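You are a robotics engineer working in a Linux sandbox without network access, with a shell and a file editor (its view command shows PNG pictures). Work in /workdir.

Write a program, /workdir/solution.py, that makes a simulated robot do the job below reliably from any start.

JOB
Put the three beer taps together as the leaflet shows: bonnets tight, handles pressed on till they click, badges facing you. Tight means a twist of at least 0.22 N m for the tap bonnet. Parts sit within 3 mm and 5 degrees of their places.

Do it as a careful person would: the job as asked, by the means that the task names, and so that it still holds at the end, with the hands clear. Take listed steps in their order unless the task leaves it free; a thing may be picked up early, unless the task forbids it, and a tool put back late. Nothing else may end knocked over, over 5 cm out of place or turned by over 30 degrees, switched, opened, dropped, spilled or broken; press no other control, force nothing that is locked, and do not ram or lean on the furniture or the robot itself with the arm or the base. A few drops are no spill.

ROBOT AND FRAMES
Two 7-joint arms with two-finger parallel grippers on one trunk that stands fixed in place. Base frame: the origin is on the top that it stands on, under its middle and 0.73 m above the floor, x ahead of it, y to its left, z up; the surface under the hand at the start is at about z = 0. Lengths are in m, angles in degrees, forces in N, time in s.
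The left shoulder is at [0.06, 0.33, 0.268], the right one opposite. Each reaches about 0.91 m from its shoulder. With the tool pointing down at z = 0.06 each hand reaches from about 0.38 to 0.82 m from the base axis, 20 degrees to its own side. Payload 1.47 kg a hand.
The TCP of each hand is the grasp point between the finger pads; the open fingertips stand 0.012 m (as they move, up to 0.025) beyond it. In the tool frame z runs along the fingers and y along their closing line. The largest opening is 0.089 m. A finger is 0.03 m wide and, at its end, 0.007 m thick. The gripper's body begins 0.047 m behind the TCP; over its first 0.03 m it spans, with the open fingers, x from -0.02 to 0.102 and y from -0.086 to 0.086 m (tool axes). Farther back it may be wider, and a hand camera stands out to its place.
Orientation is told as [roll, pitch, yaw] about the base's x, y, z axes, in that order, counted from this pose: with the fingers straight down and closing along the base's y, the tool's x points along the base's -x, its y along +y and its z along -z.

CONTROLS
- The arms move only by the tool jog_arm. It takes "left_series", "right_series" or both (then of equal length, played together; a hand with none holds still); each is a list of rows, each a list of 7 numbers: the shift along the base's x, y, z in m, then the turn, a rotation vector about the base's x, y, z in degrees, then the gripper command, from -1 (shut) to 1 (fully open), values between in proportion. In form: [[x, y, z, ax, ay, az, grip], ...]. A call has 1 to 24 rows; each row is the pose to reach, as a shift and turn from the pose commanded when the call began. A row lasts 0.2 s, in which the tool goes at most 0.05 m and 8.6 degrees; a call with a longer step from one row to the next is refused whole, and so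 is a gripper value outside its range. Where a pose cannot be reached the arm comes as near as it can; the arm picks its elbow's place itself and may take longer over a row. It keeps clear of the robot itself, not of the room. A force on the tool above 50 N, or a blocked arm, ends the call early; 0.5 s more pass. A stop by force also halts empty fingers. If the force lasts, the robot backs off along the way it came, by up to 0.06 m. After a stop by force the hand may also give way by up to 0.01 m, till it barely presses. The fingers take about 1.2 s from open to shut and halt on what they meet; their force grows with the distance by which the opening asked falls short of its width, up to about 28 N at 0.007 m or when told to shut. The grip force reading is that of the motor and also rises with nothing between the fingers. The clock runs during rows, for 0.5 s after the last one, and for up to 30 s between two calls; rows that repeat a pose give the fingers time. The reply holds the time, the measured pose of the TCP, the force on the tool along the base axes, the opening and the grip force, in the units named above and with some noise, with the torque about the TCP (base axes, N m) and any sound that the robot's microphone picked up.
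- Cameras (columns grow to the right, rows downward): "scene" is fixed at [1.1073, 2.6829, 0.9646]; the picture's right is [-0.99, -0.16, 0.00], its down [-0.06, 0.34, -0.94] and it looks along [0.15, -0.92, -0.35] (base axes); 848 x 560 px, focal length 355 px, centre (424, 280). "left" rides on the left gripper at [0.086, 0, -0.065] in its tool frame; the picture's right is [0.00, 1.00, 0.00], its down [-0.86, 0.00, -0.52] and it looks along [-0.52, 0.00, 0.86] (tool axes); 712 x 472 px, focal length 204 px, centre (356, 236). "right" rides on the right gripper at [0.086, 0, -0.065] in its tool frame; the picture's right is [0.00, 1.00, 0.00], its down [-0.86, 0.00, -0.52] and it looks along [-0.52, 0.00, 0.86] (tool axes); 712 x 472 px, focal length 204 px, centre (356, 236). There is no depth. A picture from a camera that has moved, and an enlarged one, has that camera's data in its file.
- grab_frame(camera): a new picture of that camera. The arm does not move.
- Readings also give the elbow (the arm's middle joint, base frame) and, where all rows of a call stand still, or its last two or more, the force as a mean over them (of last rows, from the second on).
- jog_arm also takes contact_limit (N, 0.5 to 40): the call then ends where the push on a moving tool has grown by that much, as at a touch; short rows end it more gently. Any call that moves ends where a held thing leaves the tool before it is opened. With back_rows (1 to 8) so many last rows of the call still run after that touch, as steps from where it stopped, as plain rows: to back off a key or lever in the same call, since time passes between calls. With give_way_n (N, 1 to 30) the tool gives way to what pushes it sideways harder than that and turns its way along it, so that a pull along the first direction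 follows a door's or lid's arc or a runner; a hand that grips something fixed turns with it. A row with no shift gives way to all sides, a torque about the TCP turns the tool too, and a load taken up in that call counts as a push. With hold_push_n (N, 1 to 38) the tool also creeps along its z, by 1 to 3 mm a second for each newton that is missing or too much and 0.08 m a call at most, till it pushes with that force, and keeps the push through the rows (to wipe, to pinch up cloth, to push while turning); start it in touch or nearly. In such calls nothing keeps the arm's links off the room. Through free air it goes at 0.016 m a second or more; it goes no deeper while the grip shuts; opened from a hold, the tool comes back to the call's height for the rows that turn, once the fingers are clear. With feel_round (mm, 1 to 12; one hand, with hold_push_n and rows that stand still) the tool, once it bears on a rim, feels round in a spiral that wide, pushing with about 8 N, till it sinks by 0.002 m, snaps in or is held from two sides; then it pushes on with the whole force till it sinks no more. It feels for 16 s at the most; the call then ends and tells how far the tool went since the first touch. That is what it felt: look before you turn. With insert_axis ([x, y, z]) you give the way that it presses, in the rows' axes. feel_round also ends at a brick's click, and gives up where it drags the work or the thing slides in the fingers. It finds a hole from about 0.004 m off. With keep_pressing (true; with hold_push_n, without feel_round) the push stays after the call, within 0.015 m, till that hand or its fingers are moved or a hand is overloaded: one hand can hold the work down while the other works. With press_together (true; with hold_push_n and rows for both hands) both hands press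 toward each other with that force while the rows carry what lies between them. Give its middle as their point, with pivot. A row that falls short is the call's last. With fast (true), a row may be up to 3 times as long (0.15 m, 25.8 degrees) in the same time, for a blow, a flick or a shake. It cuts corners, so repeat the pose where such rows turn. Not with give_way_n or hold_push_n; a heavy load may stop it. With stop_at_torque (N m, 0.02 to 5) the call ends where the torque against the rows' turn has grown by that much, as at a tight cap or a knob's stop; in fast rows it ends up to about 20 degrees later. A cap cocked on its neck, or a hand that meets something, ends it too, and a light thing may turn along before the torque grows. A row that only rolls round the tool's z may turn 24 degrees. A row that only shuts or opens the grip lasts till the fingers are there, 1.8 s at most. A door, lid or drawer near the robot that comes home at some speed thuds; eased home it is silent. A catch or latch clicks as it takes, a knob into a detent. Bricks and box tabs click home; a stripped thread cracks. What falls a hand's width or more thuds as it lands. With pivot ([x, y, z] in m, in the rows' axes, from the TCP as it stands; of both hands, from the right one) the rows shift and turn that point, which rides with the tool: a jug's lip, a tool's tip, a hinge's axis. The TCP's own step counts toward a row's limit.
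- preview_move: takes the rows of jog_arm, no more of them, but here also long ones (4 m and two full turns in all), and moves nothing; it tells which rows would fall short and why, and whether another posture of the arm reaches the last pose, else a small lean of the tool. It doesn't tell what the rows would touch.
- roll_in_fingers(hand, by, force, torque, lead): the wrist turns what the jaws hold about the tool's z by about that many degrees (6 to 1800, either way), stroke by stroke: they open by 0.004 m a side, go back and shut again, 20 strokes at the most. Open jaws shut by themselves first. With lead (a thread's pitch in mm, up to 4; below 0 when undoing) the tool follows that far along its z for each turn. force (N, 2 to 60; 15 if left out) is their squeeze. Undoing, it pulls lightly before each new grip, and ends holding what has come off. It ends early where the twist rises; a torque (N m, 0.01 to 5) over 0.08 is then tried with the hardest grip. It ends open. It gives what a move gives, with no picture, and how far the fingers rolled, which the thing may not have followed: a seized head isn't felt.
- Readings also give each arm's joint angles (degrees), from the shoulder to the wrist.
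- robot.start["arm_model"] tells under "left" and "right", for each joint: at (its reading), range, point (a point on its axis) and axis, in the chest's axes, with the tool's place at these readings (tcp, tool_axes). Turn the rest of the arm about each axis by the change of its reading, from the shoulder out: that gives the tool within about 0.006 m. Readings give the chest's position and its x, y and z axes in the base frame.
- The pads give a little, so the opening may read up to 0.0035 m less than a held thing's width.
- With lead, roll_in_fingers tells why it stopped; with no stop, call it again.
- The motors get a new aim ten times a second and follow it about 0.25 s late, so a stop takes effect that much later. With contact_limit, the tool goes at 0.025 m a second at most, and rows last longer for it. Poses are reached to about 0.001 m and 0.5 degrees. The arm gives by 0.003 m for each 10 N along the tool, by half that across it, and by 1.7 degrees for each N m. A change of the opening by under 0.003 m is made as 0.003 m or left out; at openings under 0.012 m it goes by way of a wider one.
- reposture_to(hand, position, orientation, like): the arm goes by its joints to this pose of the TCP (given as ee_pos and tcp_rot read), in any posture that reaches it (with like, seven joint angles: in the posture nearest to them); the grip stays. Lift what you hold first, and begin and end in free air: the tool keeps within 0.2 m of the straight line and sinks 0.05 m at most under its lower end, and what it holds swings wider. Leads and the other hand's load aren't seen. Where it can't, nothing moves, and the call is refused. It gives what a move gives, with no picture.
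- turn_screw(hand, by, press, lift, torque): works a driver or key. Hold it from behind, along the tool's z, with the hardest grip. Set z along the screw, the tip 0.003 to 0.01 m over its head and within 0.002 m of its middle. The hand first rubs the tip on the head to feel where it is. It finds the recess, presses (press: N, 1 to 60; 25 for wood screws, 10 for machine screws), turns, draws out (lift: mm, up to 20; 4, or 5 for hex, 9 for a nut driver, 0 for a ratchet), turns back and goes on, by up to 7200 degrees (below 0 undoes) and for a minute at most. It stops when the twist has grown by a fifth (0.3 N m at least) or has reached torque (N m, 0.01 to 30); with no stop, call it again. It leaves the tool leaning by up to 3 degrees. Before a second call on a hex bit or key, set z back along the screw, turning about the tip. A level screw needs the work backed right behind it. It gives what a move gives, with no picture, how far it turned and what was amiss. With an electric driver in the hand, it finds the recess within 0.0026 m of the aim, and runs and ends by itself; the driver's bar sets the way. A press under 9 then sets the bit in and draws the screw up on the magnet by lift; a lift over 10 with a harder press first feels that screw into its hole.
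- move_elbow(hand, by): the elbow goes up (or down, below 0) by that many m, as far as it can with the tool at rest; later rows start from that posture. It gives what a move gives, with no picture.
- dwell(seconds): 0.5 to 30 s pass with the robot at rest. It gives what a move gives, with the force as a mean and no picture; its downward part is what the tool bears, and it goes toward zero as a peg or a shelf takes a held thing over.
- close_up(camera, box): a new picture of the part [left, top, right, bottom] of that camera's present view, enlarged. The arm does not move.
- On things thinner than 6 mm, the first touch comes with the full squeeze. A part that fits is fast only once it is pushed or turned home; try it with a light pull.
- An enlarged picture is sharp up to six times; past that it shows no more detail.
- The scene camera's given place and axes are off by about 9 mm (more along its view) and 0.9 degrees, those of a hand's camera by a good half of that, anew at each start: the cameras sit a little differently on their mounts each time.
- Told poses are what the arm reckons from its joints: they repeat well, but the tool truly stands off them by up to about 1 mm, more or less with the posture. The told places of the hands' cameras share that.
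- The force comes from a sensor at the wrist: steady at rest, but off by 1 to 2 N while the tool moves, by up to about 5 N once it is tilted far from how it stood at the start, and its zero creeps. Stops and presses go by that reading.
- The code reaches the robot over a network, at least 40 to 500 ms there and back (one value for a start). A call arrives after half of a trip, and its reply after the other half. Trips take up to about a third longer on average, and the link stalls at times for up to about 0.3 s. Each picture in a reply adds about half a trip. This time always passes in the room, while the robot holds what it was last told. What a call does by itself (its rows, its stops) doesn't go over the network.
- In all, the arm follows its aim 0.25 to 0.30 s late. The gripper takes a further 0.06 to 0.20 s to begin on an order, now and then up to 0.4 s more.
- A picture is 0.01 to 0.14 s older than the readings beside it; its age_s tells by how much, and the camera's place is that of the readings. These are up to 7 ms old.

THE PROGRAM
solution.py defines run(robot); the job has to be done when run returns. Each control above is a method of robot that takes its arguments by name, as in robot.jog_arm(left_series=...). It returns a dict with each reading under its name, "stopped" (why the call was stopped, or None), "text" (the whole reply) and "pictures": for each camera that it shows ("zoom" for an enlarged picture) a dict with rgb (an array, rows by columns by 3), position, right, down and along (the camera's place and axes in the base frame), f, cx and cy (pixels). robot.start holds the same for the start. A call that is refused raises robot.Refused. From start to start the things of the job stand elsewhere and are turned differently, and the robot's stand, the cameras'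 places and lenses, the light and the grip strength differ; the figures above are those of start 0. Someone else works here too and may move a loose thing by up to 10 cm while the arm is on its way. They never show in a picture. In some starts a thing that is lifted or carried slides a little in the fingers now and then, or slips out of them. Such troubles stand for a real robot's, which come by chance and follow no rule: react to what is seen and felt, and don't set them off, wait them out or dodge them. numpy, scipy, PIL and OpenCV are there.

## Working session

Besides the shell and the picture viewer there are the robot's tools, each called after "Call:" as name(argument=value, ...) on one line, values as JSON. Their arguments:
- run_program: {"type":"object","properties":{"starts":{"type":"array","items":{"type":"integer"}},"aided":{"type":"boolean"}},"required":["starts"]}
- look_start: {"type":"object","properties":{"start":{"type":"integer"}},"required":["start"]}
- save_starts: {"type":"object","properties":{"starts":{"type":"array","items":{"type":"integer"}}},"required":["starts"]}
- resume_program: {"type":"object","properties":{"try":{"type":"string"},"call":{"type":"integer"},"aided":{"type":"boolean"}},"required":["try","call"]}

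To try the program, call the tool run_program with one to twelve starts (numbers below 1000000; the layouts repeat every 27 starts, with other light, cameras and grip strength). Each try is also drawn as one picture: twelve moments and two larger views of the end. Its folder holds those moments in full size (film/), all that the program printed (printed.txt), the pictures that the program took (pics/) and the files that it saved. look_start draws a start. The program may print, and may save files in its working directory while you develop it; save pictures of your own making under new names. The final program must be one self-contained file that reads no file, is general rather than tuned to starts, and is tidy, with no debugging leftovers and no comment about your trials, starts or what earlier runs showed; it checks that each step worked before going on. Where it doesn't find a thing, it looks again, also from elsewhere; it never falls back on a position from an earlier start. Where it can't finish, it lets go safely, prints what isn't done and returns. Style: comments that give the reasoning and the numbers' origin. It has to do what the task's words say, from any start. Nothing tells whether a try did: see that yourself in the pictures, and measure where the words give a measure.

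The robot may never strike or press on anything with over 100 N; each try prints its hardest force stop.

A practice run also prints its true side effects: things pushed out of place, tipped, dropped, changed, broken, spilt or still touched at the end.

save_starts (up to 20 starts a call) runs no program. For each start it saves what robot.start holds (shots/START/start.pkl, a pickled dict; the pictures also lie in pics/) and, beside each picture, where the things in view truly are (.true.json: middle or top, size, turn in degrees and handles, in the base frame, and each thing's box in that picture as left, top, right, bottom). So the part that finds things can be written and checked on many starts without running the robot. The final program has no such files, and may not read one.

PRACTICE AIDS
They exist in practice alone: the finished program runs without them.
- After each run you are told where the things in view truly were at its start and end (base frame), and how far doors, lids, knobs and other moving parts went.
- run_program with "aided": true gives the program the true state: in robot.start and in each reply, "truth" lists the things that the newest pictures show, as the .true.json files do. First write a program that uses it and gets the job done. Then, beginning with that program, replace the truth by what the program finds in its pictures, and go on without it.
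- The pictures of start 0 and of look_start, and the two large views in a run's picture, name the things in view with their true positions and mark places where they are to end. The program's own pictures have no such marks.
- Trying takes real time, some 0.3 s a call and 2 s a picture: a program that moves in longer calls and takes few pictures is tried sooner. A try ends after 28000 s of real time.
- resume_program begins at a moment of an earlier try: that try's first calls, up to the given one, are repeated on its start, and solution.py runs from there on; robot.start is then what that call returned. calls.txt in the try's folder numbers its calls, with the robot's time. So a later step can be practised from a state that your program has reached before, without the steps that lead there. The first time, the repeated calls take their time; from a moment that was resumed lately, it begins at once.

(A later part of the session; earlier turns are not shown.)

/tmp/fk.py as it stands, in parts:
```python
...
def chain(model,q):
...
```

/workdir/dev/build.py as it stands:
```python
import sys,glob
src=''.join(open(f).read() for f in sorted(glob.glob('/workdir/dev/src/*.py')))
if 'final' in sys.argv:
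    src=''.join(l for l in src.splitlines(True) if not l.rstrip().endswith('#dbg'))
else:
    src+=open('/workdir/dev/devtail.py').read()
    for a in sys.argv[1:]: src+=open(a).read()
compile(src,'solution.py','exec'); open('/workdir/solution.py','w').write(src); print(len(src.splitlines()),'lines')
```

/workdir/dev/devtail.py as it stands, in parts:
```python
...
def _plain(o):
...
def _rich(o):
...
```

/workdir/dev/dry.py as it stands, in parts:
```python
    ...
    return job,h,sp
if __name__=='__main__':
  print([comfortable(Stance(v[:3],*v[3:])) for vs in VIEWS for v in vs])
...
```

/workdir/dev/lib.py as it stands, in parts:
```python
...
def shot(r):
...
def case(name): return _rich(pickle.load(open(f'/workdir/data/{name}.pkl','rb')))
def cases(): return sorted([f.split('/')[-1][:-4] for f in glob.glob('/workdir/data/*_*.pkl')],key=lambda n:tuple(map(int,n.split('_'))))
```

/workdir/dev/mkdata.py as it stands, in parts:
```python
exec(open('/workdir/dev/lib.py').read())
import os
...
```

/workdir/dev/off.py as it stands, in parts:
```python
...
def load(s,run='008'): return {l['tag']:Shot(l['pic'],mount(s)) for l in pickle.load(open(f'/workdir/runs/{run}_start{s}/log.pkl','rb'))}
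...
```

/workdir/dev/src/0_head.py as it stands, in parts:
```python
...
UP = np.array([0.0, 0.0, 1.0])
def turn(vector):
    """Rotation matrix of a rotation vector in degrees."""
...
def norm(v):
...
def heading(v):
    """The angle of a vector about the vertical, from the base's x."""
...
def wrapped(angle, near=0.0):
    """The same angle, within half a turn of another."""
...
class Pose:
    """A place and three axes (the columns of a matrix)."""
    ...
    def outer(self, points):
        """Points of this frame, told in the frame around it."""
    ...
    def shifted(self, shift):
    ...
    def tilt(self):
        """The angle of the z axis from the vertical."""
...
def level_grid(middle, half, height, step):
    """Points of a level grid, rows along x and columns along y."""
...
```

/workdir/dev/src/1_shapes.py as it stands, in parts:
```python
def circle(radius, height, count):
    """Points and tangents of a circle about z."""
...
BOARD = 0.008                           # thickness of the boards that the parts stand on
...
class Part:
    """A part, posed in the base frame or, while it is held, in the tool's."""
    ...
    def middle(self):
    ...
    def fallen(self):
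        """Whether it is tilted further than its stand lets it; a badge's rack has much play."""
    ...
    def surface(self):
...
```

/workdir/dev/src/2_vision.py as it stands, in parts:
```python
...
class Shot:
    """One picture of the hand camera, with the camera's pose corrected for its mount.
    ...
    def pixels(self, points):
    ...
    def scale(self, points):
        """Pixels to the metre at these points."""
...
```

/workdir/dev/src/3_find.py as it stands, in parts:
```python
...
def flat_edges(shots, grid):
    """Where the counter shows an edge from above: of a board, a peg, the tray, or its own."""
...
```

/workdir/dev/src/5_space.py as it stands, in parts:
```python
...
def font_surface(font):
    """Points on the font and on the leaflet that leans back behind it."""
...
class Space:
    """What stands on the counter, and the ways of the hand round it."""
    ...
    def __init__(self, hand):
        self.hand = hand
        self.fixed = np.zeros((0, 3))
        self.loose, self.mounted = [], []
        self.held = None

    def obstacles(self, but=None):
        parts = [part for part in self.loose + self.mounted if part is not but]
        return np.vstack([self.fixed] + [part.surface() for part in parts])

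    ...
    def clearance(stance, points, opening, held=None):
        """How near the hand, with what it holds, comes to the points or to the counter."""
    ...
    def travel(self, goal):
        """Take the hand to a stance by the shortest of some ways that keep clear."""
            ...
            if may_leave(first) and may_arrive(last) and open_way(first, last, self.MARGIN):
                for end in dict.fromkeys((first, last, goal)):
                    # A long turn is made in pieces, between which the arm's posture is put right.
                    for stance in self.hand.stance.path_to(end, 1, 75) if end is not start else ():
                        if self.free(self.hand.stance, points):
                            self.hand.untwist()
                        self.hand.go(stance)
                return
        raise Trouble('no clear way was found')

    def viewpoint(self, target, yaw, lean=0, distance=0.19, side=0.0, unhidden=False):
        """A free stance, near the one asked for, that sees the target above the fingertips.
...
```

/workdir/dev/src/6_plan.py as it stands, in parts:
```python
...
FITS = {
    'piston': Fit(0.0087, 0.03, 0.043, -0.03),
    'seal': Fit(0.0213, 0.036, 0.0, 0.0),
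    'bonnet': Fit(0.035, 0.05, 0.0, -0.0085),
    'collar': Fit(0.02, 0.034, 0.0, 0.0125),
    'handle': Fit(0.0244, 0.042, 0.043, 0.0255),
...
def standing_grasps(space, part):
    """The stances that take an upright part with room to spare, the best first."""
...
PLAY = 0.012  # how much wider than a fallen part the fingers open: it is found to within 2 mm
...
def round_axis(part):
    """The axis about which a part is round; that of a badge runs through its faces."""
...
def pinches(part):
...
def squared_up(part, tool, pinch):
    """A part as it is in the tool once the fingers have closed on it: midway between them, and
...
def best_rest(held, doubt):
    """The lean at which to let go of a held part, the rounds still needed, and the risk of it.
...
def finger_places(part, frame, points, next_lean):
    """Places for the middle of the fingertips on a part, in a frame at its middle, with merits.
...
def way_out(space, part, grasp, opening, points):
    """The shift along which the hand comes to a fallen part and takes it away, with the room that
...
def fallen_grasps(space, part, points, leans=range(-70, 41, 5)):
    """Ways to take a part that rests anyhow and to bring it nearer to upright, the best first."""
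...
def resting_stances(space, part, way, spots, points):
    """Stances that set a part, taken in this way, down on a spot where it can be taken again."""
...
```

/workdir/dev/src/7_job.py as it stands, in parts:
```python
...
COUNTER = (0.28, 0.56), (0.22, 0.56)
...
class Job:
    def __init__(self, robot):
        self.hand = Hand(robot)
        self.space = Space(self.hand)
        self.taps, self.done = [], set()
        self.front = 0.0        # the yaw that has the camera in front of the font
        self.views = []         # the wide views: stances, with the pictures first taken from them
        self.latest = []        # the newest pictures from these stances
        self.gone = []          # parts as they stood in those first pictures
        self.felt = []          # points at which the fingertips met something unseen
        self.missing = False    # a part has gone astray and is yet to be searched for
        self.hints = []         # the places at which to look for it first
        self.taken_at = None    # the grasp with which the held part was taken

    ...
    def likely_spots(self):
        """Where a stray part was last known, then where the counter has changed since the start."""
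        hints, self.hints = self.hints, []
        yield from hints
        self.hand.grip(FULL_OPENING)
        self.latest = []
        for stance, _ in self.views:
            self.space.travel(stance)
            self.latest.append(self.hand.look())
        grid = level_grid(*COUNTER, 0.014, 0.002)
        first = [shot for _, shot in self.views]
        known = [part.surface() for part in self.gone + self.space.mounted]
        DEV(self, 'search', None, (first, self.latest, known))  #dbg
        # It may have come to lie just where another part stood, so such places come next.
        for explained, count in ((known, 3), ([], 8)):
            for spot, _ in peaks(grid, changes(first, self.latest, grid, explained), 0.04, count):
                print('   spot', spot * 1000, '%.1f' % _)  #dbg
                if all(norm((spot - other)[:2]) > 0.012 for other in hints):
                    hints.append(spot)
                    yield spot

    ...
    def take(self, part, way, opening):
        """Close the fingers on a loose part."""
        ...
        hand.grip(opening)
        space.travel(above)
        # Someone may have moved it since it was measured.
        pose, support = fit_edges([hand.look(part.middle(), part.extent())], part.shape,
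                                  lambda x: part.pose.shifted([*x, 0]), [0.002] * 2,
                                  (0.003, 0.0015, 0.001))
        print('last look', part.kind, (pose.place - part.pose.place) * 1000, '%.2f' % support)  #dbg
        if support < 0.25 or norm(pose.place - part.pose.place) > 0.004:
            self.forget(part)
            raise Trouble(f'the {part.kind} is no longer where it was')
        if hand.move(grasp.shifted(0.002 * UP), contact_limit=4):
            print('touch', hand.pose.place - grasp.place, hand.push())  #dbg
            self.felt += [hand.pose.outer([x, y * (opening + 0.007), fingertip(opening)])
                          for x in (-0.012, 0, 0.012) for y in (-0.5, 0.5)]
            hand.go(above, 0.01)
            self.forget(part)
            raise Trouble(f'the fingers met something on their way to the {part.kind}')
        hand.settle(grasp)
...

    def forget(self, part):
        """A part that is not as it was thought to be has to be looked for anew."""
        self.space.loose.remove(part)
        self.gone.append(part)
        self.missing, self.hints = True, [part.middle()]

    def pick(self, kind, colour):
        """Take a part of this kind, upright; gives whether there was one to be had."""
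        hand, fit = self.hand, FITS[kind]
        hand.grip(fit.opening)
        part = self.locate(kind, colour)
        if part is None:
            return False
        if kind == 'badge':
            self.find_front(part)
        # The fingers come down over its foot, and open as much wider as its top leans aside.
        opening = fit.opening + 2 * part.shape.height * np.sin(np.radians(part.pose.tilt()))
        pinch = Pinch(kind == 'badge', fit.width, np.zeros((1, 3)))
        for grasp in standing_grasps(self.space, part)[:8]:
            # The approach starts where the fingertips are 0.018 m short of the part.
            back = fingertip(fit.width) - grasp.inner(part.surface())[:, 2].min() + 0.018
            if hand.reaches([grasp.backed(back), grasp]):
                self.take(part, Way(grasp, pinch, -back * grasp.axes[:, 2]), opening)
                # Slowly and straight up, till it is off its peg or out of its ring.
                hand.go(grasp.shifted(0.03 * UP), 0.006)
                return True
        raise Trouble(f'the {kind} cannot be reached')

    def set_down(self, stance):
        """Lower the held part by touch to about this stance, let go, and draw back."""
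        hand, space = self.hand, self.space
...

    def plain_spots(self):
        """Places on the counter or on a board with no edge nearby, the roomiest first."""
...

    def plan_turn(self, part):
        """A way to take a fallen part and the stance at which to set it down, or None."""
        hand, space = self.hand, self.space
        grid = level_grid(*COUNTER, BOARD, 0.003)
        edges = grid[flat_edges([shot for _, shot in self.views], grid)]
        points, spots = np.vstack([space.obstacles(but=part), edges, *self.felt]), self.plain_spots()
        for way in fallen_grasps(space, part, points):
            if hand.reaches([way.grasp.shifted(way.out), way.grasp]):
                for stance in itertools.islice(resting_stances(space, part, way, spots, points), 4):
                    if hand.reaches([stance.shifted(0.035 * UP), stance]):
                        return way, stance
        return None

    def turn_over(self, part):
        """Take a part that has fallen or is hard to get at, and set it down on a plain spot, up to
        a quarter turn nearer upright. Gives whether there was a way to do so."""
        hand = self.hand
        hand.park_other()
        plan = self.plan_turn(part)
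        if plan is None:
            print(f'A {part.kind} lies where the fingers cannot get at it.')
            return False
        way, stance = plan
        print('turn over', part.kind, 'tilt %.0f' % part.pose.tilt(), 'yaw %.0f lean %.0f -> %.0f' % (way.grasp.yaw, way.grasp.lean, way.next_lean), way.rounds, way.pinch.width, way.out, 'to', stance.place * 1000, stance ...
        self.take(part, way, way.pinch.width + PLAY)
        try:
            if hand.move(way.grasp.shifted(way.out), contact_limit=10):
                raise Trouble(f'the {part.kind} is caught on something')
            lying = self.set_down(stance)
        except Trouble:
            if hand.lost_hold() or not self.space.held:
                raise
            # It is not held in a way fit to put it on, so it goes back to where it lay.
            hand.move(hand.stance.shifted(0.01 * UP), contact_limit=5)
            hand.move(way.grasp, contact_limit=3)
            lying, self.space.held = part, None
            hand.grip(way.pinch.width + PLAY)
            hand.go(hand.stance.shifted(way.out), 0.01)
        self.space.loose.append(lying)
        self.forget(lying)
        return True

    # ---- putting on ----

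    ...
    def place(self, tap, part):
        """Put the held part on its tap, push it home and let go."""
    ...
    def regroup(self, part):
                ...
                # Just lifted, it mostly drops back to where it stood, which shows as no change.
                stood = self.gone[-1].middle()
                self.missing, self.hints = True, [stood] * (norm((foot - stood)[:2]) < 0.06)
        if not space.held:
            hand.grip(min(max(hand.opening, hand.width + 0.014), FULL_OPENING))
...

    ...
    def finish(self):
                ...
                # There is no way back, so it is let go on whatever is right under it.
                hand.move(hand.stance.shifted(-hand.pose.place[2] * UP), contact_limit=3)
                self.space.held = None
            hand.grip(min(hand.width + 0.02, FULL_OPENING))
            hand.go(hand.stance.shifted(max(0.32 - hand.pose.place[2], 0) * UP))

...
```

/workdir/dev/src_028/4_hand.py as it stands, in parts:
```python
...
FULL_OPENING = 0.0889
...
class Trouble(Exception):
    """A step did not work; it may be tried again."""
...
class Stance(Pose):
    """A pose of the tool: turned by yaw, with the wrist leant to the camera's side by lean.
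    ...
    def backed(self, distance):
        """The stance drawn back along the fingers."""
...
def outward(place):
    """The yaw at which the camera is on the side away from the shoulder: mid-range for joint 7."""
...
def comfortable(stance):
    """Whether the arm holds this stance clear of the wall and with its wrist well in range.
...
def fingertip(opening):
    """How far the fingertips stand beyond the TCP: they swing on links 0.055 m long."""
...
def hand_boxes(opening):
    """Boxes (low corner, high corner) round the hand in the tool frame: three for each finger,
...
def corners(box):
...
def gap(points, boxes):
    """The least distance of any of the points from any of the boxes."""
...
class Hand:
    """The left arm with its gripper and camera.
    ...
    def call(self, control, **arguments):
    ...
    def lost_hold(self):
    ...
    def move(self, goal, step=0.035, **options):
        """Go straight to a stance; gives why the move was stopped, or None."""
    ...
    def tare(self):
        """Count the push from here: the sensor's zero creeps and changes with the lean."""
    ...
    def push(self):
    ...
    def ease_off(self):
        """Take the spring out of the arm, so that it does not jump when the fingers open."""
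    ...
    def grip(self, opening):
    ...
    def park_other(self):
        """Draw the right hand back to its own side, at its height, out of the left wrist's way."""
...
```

```bash
cd /workdir/dev/src; python3 - <<'E'
s=open('7_job.py').read()
s=s.replace('''        self.hints = []         # the places at which to look for it first
''','')
s=s.replace('''        hints, self.hints = self.hints, []
        yield from hints
''','''        hints = [part.middle() for part in self.space.unsure]
        yield from hints
''')
s=s.replace('''        self.missing = False

    def locate''','''        self.missing, self.space.unsure = False, []

    def locate''')
s=s.replace("            self.forget(part)\n            raise Trouble","            raise Trouble")
a=s.index("    def forget(self"); b=s.index("    def pick(self")
s=s[:a]+s[b:]
a=s.index("    def set_down(self"); b=s.index("    def plain_spots")
s=s[:a]+'''    def let_go(self, lowest):
        """Lower the held part by touch, let go, and draw back; gives the part as it was left."""
        hand, space = self.hand, self.space
        hand.tare()
        hand.move(hand.stance.shifted((lowest - hand.stance.place[2]) * UP), contact_limit=3)
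        print('set down', (hand.pose.place[2] - lowest) * 1000, hand.push(), hand.reply['left_joint angles'])  #dbg
        hand.ease_off()
        part = Part(space.held.kind, space.held.colour, hand.pose @ space.held.pose)
        space.held = None
        hand.grip(hand.width + PLAY)
        hand.go(hand.stance.backed(0.05), 0.01)
        return part

    def set_down(self, stance):
        self.space.travel(stance.shifted(0.035 * UP))
        return self.let_go(stance.place[2] - 0.004)

'''+s[b:]
a=s.index("    def plan_turn(self"); b=s.index("    # ---- putting on")
s=s[:a]+'''    def plan_turn(self, part):
        """A way to take a fallen part and the stance at which to set it down, or None."""
        hand, space, spots = self.hand, self.space, self.plain_spots()
        grid = level_grid(*COUNTER, BOARD, 0.003)
        known = np.vstack([space.obstacles(but=part), *self.felt])
        likely = np.vstack([known, grid[flat_edges([shot for _, shot in self.views], grid)]])
        # Some of these edges are mere shadows. If they bar all ways, the touch has to tell.
        for way in itertools.chain.from_iterable(fallen_grasps(space, part, points)
                                                 for points in (likely, known)):
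            if hand.reaches([way.grasp.shifted(way.out), way.grasp]):
                for stance in itertools.islice(resting_stances(space, part, way, spots, likely), 4):
                    if hand.reaches([stance.shifted(0.035 * UP), stance]):
                        return way, stance
        return None

    def turn_over(self, part):
        """Take a part that has fallen or is hard to get at, and set it down on a plain spot, up to
        a quarter turn nearer upright. Gives whether there was a way to do so."""
        hand, space = self.hand, self.space
        hand.park_other()
        plan = self.plan_turn(part)
        if plan is None:
            print(f'A {part.kind} lies where the fingers cannot get at it.')
            return False
        way, stance = plan
        print('turn over', part.kind, 'tilt %.0f' % part.pose.tilt(), 'yaw %.0f lean %.0f -> %.0f' % (way.grasp.yaw, way.grasp.lean, way.next_lean), way.rounds, way.pinch.width, way.out * 1000, 'to', stance.place * 1000, stance.yaw)  #dbg
        try:
            self.take(part, way, way.pinch.width + PLAY)
            if hand.move(way.grasp.shifted(way.out), contact_limit=10):
                raise Trouble(f'the {part.kind} is caught on something')
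            part = self.set_down(stance)
        except Trouble:
            # Held like this it cannot be put on, so it is laid down where the hand is.
            if space.held and not hand.lost_hold():
                part = self.let_go(0.0)
            raise
        finally:
            space.loose = [other for other in space.loose if other is not part]
            self.missing, space.unsure = True, [part]
        return True

'''+s[b:]
s=s.replace('''                stood = self.gone[-1].middle()
                self.missing, self.hints = True, [stood] * (norm((foot - stood)[:2]) < 0.06)
''','''                near = norm((foot - self.gone[-1].middle())[:2]) < 0.06
                self.missing, space.unsure = True, self.gone[-1:] * near
''')
s=s.replace('''                hand.move(hand.stance.shifted(-hand.pose.place[2] * UP), contact_limit=3)
                self.space.held = None
            hand.grip(min(hand.width + 0.02, FULL_OPENING))
''','''                self.let_go(0.0)
            hand.grip(min(hand.width + 0.02, FULL_OPENING))
''')
open('7_job.py','w').write(s)
s=open('5_space.py').read()
s=s.replace('''        self.loose, self.mounted = [], []
''','''        self.loose, self.mounted = [], []
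        self.unsure = []  # a stray part as it was last known
''').replace("self.loose + self.mounted if","self.loose + self.mounted + self.unsure if")
open('5_space.py','w').write(s)
E
cd /workdir; cat > dev/plan_eval.py <<'E'
exec(open('/workdir/dev/lib.py').read())
import io,contextlib
F={}
for i in (0,1): F.update(pickle.load(open(f'/tmp/fit{i}.pkl','rb')))
class Fake:
    def __init__(s): s.stance=s.pose=Stance([.3,.8,.3],-240); s.width=.03; s.camera=Pose([.0862,0,-.0653]); s.n=0
    def go(s,g,step=0): s.stance=s.pose=g; s.n+=1
    def untwist(s): pass
    def reaches(s,x): return True
def setup(n):
    c=case(n); job=Job.__new__(Job); job.hand=h=Fake(); job.space=sp=Space(h); job.front=-180; job.felt=[]
    job.taps=c['stock']['taps']; font=Pose([*job.taps[1].rim[:2],0],job.taps[1].socket.axes)
    sp.fixed=np.vstack([font_surface(font),*map(stand_surface,c['stock']['loose'])])
    kinds=list(FITS); k=kinds.index(c['kind'])
    sp.loose=[p for p in c['loose'] if kinds.index(p.kind)>=k]
    sp.mounted=[t.part(q) for q in kinds[:k] for t in job.taps]
    job.views=[(None,shot(r)) for r in c['first']]; job.latest=[shot(r) for r in c['after']]
    return c,job,h,sp
if __name__=='__main__':
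  names=sys.argv[2:] or [n for n in cases() if n in F and F[n][1]>.5]
  for n in names[int(sys.argv[1])::2]:
    c,job,h,sp=setup(n); t0=time.time()
    p=Part(c['kind'],c['colour'],_rich(F[n][0])); out='%s %s (%d,%d,%d) t%d:'%(n,p.kind[:3],*(p.middle()*1000),p.pose.tilt())
    try:
      for r in range(4):
        sp.loose.append(p)
        if not p.fallen() and standing_grasps(sp,p): out+=' OK'; break
        plan=job.plan_turn(p)
        if plan is None: out+=' STUCK'; break
        w,st=plan; out+=' [y%d l%d>%d r%d w%d -> %d,%d]'%(w.grasp.yaw,w.grasp.lean,w.next_lean,w.rounds,w.pinch.width*1000,*(st.place[:2]*1000))
        h.width=w.pinch.width+PLAY; sp.travel(w.grasp.shifted(w.out)); sp.loose.remove(p)
        sp.held=squared_up(p,w.grasp,w.pinch); h.width=w.pinch.width; sp.travel(st.shifted(.035*UP))
        q=Part(p.kind,p.colour,st@sp.held.pose); sp.held=None; m=q.middle(); hd=heading(q.pose.axes[:,2])
        if w.rounds==0: p=Part(p.kind,p.colour,Pose([*m[:2],0],turn(heading(q.pose.axes[:,0])*UP)))
        else:
            ax=turn(hd*UP)@turn([0,180 if w.rounds==2 else 87 if p.kind=='handle' else 90,0])
            p=Part(p.kind,p.colour,Pose([0,0,0],ax)); p.pose.place=np.r_[(m-p.middle())[:2],-p.surface()[:,2].min()]
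        h.width+=PLAY; h.go(st.backed(.05)); sp.unsure=[p]; sp.travel(sp.viewpoint(p.middle(),outward(p.middle())+90,20,unhidden=True)); sp.unsure=[]
    except Trouble as e: out+=' !!! %s'%e
    if not out.endswith(': OK'): print(out,'%.0fs'%(time.time()-t0),flush=True)
E
(OMP_NUM_THREADS=1 timeout 570 python3 dev/plan_eval.py 0 > /tmp/o0 2>&1 & OMP_NUM_THREADS=1 timeout 570 python3 dev/plan_eval.py 1 > /tmp/o1 2>&1; wait) ; cat /tmp/o0 /tmp/o1 | sort -k2,2
```

```text
0_11 bad (128,765,28) t129: STUCK 3s
12_10 bad (319,570,12) t102: STUCK 31s
17_10 bad (347,479,10) t97: STUCK 54s
17_11 bad (291,561,19) t89: STUCK 1s
19_10 bad (360,551,16) t70: STUCK 37s
1_10 bad (335,534,20) t105: STUCK 63s
2_10 bad (398,642,17) t105: STUCK 4s
4_10 bad (321,639,12) t92: STUCK 3s
7_10 bad (243,1109,4) t87: [y-70 l-55>33 r0 w60 -> 181,947] !!! no clear way was found 12s
17_4 bon (249,612,25) t178: STUCK 20s
17_5 bon (385,432,14) t164: [y-149 l40>-55 r1 w34 -> 428,285] [y-265 l30>-55 r0 w34 -> 439,932] OK 4s
1_4 bon (333,585,20) t135: [y-179 l0>-45 r1 w34 -> 409,873] [y-199 l30>-55 r0 w34 -> 439,887] !!! no clear way was found 6s
1_5 bon (327,448,23) t16: [y-168 l0>-16 r0 w34 -> 426,942] OK 1s
4_4 bon (321,439,10) t178: [y-294 l30>-55 r1 w34 -> 432,457] [y-82 l15>-55 r0 w34 -> 431,436] OK 7s
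4_5 bon (375,421,17) t90: [y-151 l10>10 r1 w34 -> 194,867] [y-58 l20>-55 r0 w34 -> 431,453] OK 8s
7_4 bon (259,522,26) t179: [y-247 l35>-55 r1 w34 -> 428,284] [y-265 l30>-55 r0 w34 -> 177,980] OK 15s
0_7 col (293,884,19) t36: [y-31 l-5>-40 r0 w20 -> 425,966] OK 2s
17_6 col (287,937,14) t0: [y-65 l-10>-9 r0 w20 -> 434,946] OK 3s
19_7 col (333,767,10) t91: [y-101 l20>0 r1 w12 -> 426,813] [y-52 l10>-55 r0 w20 -> 437,805] OK 5s
1_7 col (272,866,18) t90: [y-128 l10>-55 r0 w20 -> 432,943] OK 1s
2_6 col (141,611,10) t90: STUCK 2s
2_7 col (352,829,18) t91: [y-49 l-30>35 r0 w20 -> 433,952] !!! no clear way was found 4s
7_6 col (450,893,10) t89: [y-176 l-25>-25 r1 w20 -> 169,993] [y-234 l10>-55 r0 w20 -> 177,983] OK 13s
7_7 col (331,714,10) t89: [y-170 l10>0 r1 w12 -> 170,989] [y-235 l10>-55 r0 w20 -> 428,273] OK 13s
12_8 han (306,856,19) t87: [y-194 l40>-47 r0 w23 -> 181,960] OK 2s
12_9 han (285,919,19) t86: [y-168 l-10>-6 r1 w17 -> 206,959] [y-24 l30>-55 r0 w17 -> 428,284] OK 6s
17_8 han (379,682,11) t87: [y-110 l0>3 r1 w17 -> 410,936] [y-227 l35>-52 r0 w23 -> 410,962] !!! no clear way was found 4s
17_9 han (306,770,16) t96: [y-26 l-10>-4 r1 w23 -> 422,936] [y-95 l-55>32 r0 w17 -> 434,949] !!! no clear way was found 8s
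19_9 han (355,673,25) t112: [y-176 l0>22 r1 w23 -> 425,818] [y7 l30>-55 r0 w23 -> 432,797] OK 4s
1_8 han (322,406,19) t87: [y-31 l35>-52 r0 w17 -> 409,962] OK 5s
1_9 han (312,609,18) t99: STUCK 3s
2_8 han (339,742,11) t87: [y-123 l5>2 r1 w17 -> 441,242] [y-55 l35>-52 r0 w23 -> 410,960] OK 7s
4_8 han (250,932,11) t87: [y-165 l0>-3 r1 w23 -> 217,864] [y-43 l30>-55 r0 w17 -> 432,448] OK 7s
4_9 han (313,673,22) t93: [y-13 l-5>-1 r1 w23 -> 205,853] [y-61 l30>-55 r0 w23 -> 421,453] OK 10s
7_8 han (354,812,11) t87: [y-152 l35>-52 r0 w17 -> 182,954] OK 2s
7_9 han (294,847,15) t94: [y-151 l0>4 r1 w23 -> 181,947] [y-234 l35>-52 r0 w23 -> 181,947] !!! no clear way was found 4s
0_0 pis (359,611,9) t90: STUCK 2s
0_1 pis (249,319,16) t90: [y-239 l30>-55 r0 w16 -> 433,930] OK 3s
10_0 pis (208,433,8) t90: [y-273 l-5>-5 r1 w16 -> 429,856] [y-80 l-60>30 r0 w9 -> 448,832] OK 4s
12_0 pis (174,634,13) t90: STUCK 3s
12_1 pis (351,509,9) t89: [y-203 l15>15 r1 w16 -> 160,982] !!! no clear way was found 6s
13_0 pis (257,424,11) t84: [y-277 l0>5 r1 w16 -> 407,467] [y-174 l35>-55 r0 w9 -> 436,945] OK 2s
17_1 pis (146,454,8) t90: STUCK 1s
19_0 pis (232,615,51) t36: STUCK 10s
1_0 pis (279,439,16) t89: [y-121 l0>0 r1 w9 -> 421,929] [y-275 l35>-55 r0 w9 -> 407,948] !!! no clear way was found 6s
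1_1 pis (281,438,16) t90: [y-104 l25>24 r1 w9 -> 442,825] [y-50 l-60>30 r0 w16 -> 410,955] OK 4s
2_0 pis (271,448,16) t89: [y-269 l0>1 r1 w16 -> 409,936] [y-47 l-60>30 r0 w16 -> 435,946] !!! no clear way was found 7s
2_1 pis (282,822,13) t91: [y-114 l0>-1 r1 w16 -> 414,932] [y-47 l-60>30 r0 w16 -> 435,948] !!! no clear way was found 5s
4_0 pis (317,608,8) t90: STUCK 2s
4_1 pis (319,542,13) t89: STUCK 3s
6_0 pis (211,469,8) t90: STUCK 1s
6_1 pis (209,434,8) t90: [y-171 l5>5 r1 w16 -> 156,988] [y-234 l30>-55 r0 w16 -> 441,421] !!! no clear way was found 5s
7_0 pis (217,458,13) t90: [y-276 l-10>-10 r1 w9 -> 172,976] [y-174 l30>-55 r0 w16 -> 182,955] !!! no clear way was found 4s
0_2 sea (284,583,20) t1: STUCK 2s
17_2 sea (298,484,11) t9: [y-253 l15>24 r0 w21 -> 429,969] !!! no clear way was found 6s
19_2 sea (272,451,9) t28: [y-88 l-20>-46 r0 w21 -> 434,810] OK 3s
19_3 sea (247,774,15) t33: STUCK 2s
1_2 sea (196,437,9) t29: [y-187 l25>35 r0 w21 -> 432,949] !!! no clear way was found 3s
1_3 sea (266,399,18) t34: [y-138 l20>35 r0 w21 -> 432,947] !!! no clear way was found 3s
2_2 sea (381,351,19) t92: [y-151 l10>-55 r0 w21 -> 432,952] OK 2s
2_3 sea (259,698,19) t0: STUCK 2s
3_2 sea (173,740,10) t0: STUCK 2s
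6_2 sea (159,460,11) t89: STUCK 1s
7_2 sea (283,645,20) t0: STUCK 2s
```

```bash
cd /workdir; cat > /tmp/dbg1.py <<'E'
s=open('/workdir/dev/plan_eval.py').read(); exec(s[:s.index("if __name__")])
def why(n,pose=None):
    c,job,h,sp=setup(n); p=Part(c['kind'],c['colour'],_rich(F[n][0])); pts=sp.obstacles(); axis=round_axis(p); res=[]
    for pinch,swing in itertools.product(pinches(p),range(0,360,10)):
        middle=p.pose.outer(pinch.points.mean(axis=0)); yaw=wrapped(heading(p.pose.axes[:,2])+swing,outward(middle))
        along=np.degrees(np.arcsin(min(abs(axis@turn(yaw*UP)[:,1]),1))); askew=90-along if pinch.on_faces else along
        if askew>=15: continue
        row=''
        for lean in range(-70,41,5):
            frame=Stance(middle,yaw,lean); held=squared_up(p,frame,pinch); ch='u'
            if comfortable(frame):
                rest=best_rest(held,.3*askew); ch='r'
                if rest:
                    ch='f'; best=-1
                    for place,merit in finger_places(p,frame,pinch.points,rest[0]):
                        tcp=place-fingertip(pinch.width)*UP; g=Stance(frame.outer(tcp),yaw,lean)
                        if gap(held.surface()-tcp,hand_boxes(pinch.width+.004))<=.0004: ch='s' if best<0 else ch; continue
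                        room=min(sp.clearance(g,pts,o) for o in (pinch.width,pinch.width+PLAY))
                        if room>best or best<0:
                            best=max(room,0); ch=str(min(9,int(best*1000)))
                            if room>.0015 and way_out(sp,p,g,pinch.width+PLAY,pts)[0] is None: ch='o'
            row+=ch
        if set(row)-set('u0f'): print('  w%2d y%4d %s'%(pinch.width*1000,yaw,row))
        else: res.append('%d:%s'%(yaw,''.join(sorted(set(row)))))
    print('  rest',' '.join(res))
for n in sys.argv[1:]:
    c=case(n); p=Part(c['kind'],c['colour'],_rich(F[n][0])); print(n,p.kind,p.middle()*1000,'tilt %d head %d'%(p.pose.tilt(),heading(p.pose.axes[:,2]))); why(n)
E
python3 /tmp/dbg1.py 0_2 0_0 4_0 6_0 6_2 1_9 4_1
```

```text
0_2 seal [284.234 583.735  20.667] tilt 1 head -136
  rest -136:0fu -126:0fu -116:0fu -106:0fu -96:0fu -86:0fu -76:0fu -66:0fu -56:0fu -46:0fu -36:0fu -26:0fu -16:0fu -6:0fu 3:0fu 13:0fu 23:0u 33:u 43:u -306:u -296:u -286:0u -276:0fu -266:0fu -256:0fu -246:0fu -236:0fu -226:0fu -216:0fu -206:0fu -196:0fu -186:0fu -176:0fu -166:0fu -156:0fu -146:0fu
0_0 piston [359.426 611.75    9.325] tilt 90 head 70
  w16 y-279 uuuuuuuuuuu11110uuuu000
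  w16 y -99 uuuuuu000uuuu0111100000
  rest -289:0u -119:0u -109:0u -299:u -289:0u -279:0u -119:0u -109:0u -99:0u -299:u
4_0 piston [317.118 608.623   8.302] tilt 90 head 81
  rest -278:0u -268:0u -108:0u -98:0u -88:0u -288:0u -278:0u -268:0u -108:0u -98:0u -88:0u -288:0u
6_0 piston [211.273 469.187   8.212] tilt 90 head -161
  w 9 y-171 uuuuuuuuuuuuuuu0000o010
  rest -161:0u -151:0u 8:0u 18:u 28:u -171:0u -161:0u -151:0u 8:0u 18:u 28:u
6_2 seal [159.906 460.994  11.002] tilt 89 head 90
  rest -269:u -259:0u -99:0fu -89:0fu -79:0fu -279:u -189:0u -179:0u -169:0u -9:0u 0:0u 10:u
1_9 handle [312.055 609.164  18.15 ] tilt 99 head 68
  rest -291:u -281:0u -121:0u -111:0u -101:0u -301:u -291:0u -281:0u -121:0u -111:0u -101:0u -301:u
4_1 piston [319.339 542.082  13.537] tilt 89 head -66
  rest -66:0u -56:0u -256:0u -246:0u -236:0u -76:0u -66:0u -56:0u -256:0u -246:0u -236:0u -76:0u
```

```bash
cd /workdir; cat > dev/x_handpic.py <<'E'

def _run(robot):
    hand = Hand(robot); out = []
    for yaw, opening in ((-15, 0.033), (-105, 0.033), (-105, 0.012), (-195, 0.047)):
        hand.untwist(); hand.go(Stance([0.3, 0.75, 0.3], yaw)); hand.grip(opening)
        p = hand.call('grab_frame', camera='scene')['pictures']['scene']
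        s = Shot(p, Pose(np.zeros(3))); u = s.pixels(hand.pose.outer([0, 0, -0.1]))
        box = [int(u[0] - 70), int(u[1] - 46), int(u[0] + 70), int(u[1] + 46)]
        out.append((hand.call('close_up', camera='scene', box=box)['pictures']['zoom'], _plain(hand.pose), hand.width))
    pickle.dump(out, open('hand.pkl', 'wb'))
E
python3 dev/build.py dev/x_handpic.py
```

```text
2241 lines
```

Call:
run_program(starts=[1], aided=true)

```text
start 1: the program ran to its end; ended at 20 s after 16 calls; force stops 0; side effects: none; picture: runs/030_start1/film.png
truly, at the start (base frame, m): tap piston middle [0.221, 0.345, 0.047], turned 82.0 degrees; red seal middle [0.286, 0.336, 0.013], turned 82.0 degrees; brass collar middle [0.291, 0.834, 0.014], turned 92.0 degrees; teal badge middle [0.357, 0.729, 0.048], turned 90.0 degrees; tap piston middle [0.229, 0.399, 0.047], turned 82.0 degrees; red seal middle [0.293, 0.39, 0.013], turned 82.0 degrees; brass collar middle [0.289, 0.889, 0.014], turned 92.0 degrees; orange badge middle [0.357, 0.549, 0.048], turned 90.0 degrees; tap piston middle [0.237, 0.454, 0.047], turned 82.0 degrees; red seal middle [0.301, 0.445, 0.013], turned 82.0 degrees; brass collar middle [0.287, 0.944, 0.014], turned 92.0 degrees; purple badge middle [0.357, 0.639, 0.048], turned 90.0 degrees; tap bonnet middle [0.346, 0.322, 0.019], turned 82.0 degrees; teal tap handle middle [0.223, 0.886, 0.049], turned 92.0 degrees; tap bonnet middle [0.355, 0.382, 0.019], turned 82.0 degrees; orange tap handle middle [0.221, 0.941, 0.049], turned 92.0 degrees
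truly, at the end (base frame, m): tap piston middle [0.221, 0.345, 0.047], turned 82.0 degrees; red seal middle [0.286, 0.336, 0.013], turned 82.0 degrees; brass collar middle [0.291, 0.834, 0.014], turned 92.0 degrees; teal badge middle [0.357, 0.729, 0.048], turned 90.0 degrees; tap piston middle [0.229, 0.399, 0.047], turned 82.0 degrees; red seal middle [0.293, 0.39, 0.013], turned 82.0 degrees; brass collar middle [0.289, 0.889, 0.014], turned 92.0 degrees; orange badge middle [0.357, 0.549, 0.048], turned 90.0 degrees; tap piston middle [0.237, 0.454, 0.047], turned 82.0 degrees; red seal middle [0.301, 0.445, 0.013], turned 82.0 degrees; brass collar middle [0.287, 0.944, 0.014], turned 92.0 degrees; purple badge middle [0.357, 0.639, 0.048], turned 90.0 degrees; tap bonnet middle [0.346, 0.322, 0.019], turned 82.0 degrees; teal tap handle middle [0.223, 0.886, 0.049], turned 92.0 degrees; tap bonnet middle [0.355, 0.382, 0.019], turned 82.0 degrees; orange tap handle middle [0.221, 0.941, 0.049], turned 92.0 degrees
real time 17
```

```bash
cd /workdir; cat > /tmp/h1.py <<'E'
exec(open('/workdir/dev/lib.py').read())
D=pickle.load(open('/workdir/runs/030_start1/hand.pkl','rb')); ims=[]
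off=np.array(eval(sys.argv[1]),float)
for pic,pose,w in D:
    s=Shot(pic,Pose(np.zeros(3))); pose=_rich(pose); k=2
    im=cv2.resize((255*(s.rgb/255.)**.6).astype(np.uint8),None,fx=k,fy=k,interpolation=cv2.INTER_CUBIC)
    for b in hand_boxes(w):
        u=(s.pixels(pose.outer(corners(b)))+off+.5)*k
        cv2.polylines(im,[cv2.convexHull(u.astype(np.int32))],True,(0,255,0),1)
    c=((s.pixels(pose.outer([0,0,-.09]))+off)*k).astype(int); ims.append(cv2.getRectSubPix(im,(560,640),tuple(map(float,c))))
print(s.scale(pose.place))
cv2.imwrite('/tmp/v1.png',np.hstack(ims[:3])[...,::-1])
E
python3 /tmp/h1.py "(0,0)"
```

```text
753.0508057339296
```

View /tmp/v1.png

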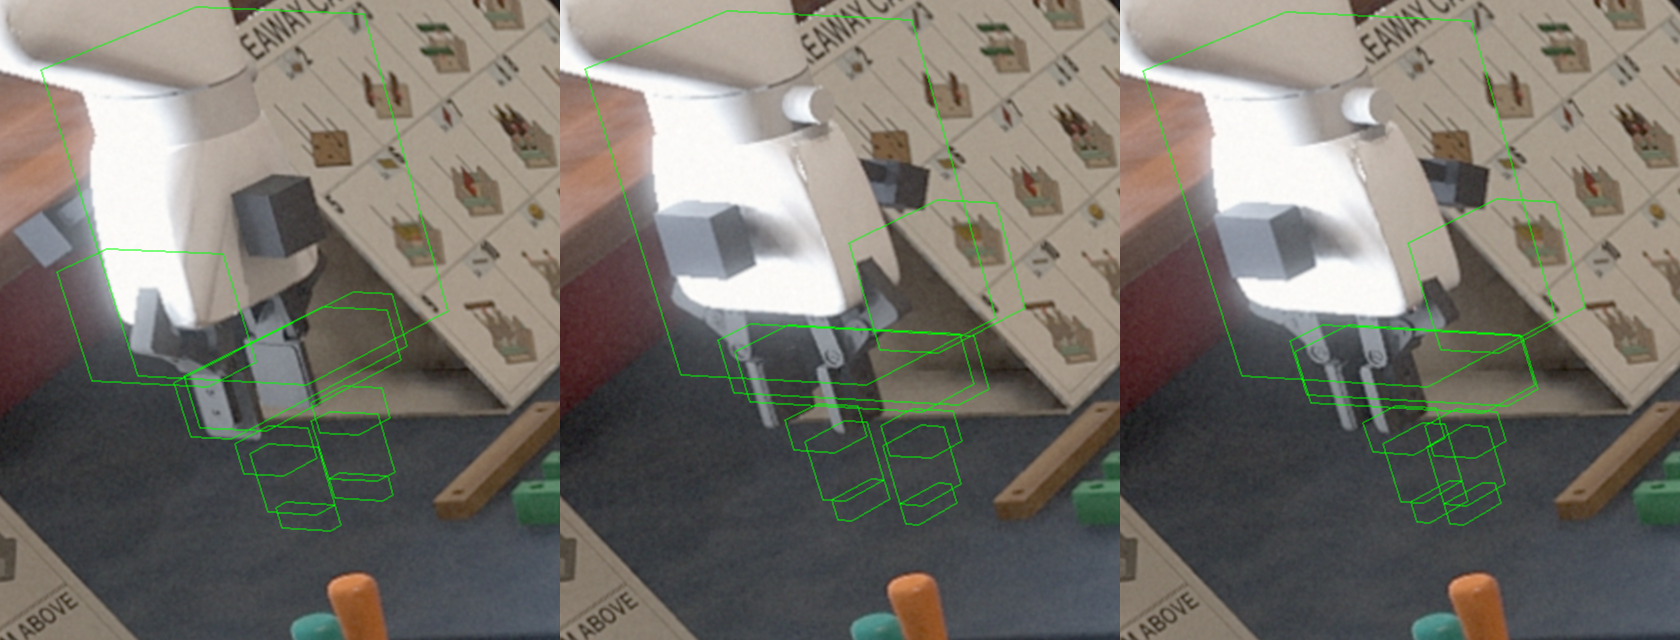

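```bash
cd /workdir; python3 /tmp/h1.py "(-40,-47)"
```

```text
753.0508057339296
```

View /tmp/v1.png

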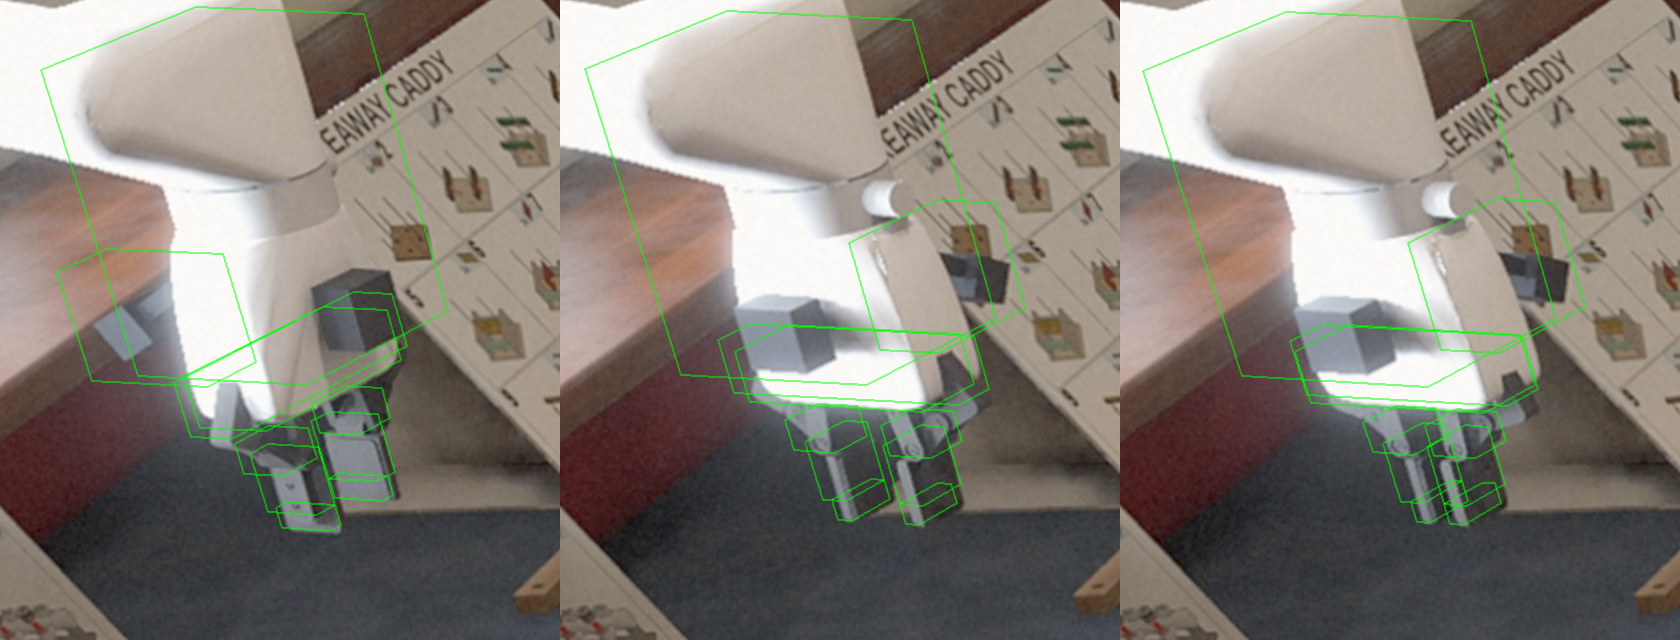

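```bash
cd /workdir; python3 - <<'E'
import json,glob
for st in (0,1,6,17):
    names={}
    for f in glob.glob(f'/workdir/shots/{st}/**/*.true.json',recursive=True):
        d=json.load(open(f)); d=d['things'] if isinstance(d,dict) else d
        for t in d:
            if t['name'].split()[-1] not in('piston','seal','bonnet','collar','handle','badge'): names[t['name']]={k:v for k,v in t.items() if k not in('name','box')}
    print(st,names)
E
cat > /tmp/v2.py <<'E'
exec(open('/workdir/dev/lib.py').read())
ims=[]
for n,k in (('6_0',5),('17_1',5),('6_0',2),('1_9',7)):
    c=case(n); s=shot(c['after'][k]); im=(255*(s.rgb/255.)**.6).astype(np.uint8); font=Pose([.26,.64,0])
    P=font.outer(np.vstack([level_grid((-0.1 - 0.7 * z, 0.04), (0, 0.26), z, 0.02).reshape(-1,3) for z in np.arange(0, 0.28, 0.03)]))
    for u in s.pixels(P): cv2.circle(im,tuple(int(a) for a in np.clip(u,-1e4,1e4)),1,(0,255,0),-1)
    ims.append(im)
cv2.imwrite('/tmp/v1.png',np.vstack([np.hstack(ims[:2]),np.hstack(ims[2:])])[...,::-1])
E
python3 /tmp/v2.py
```

```text
0 {}
1 {}
6 {}
17 {}
```

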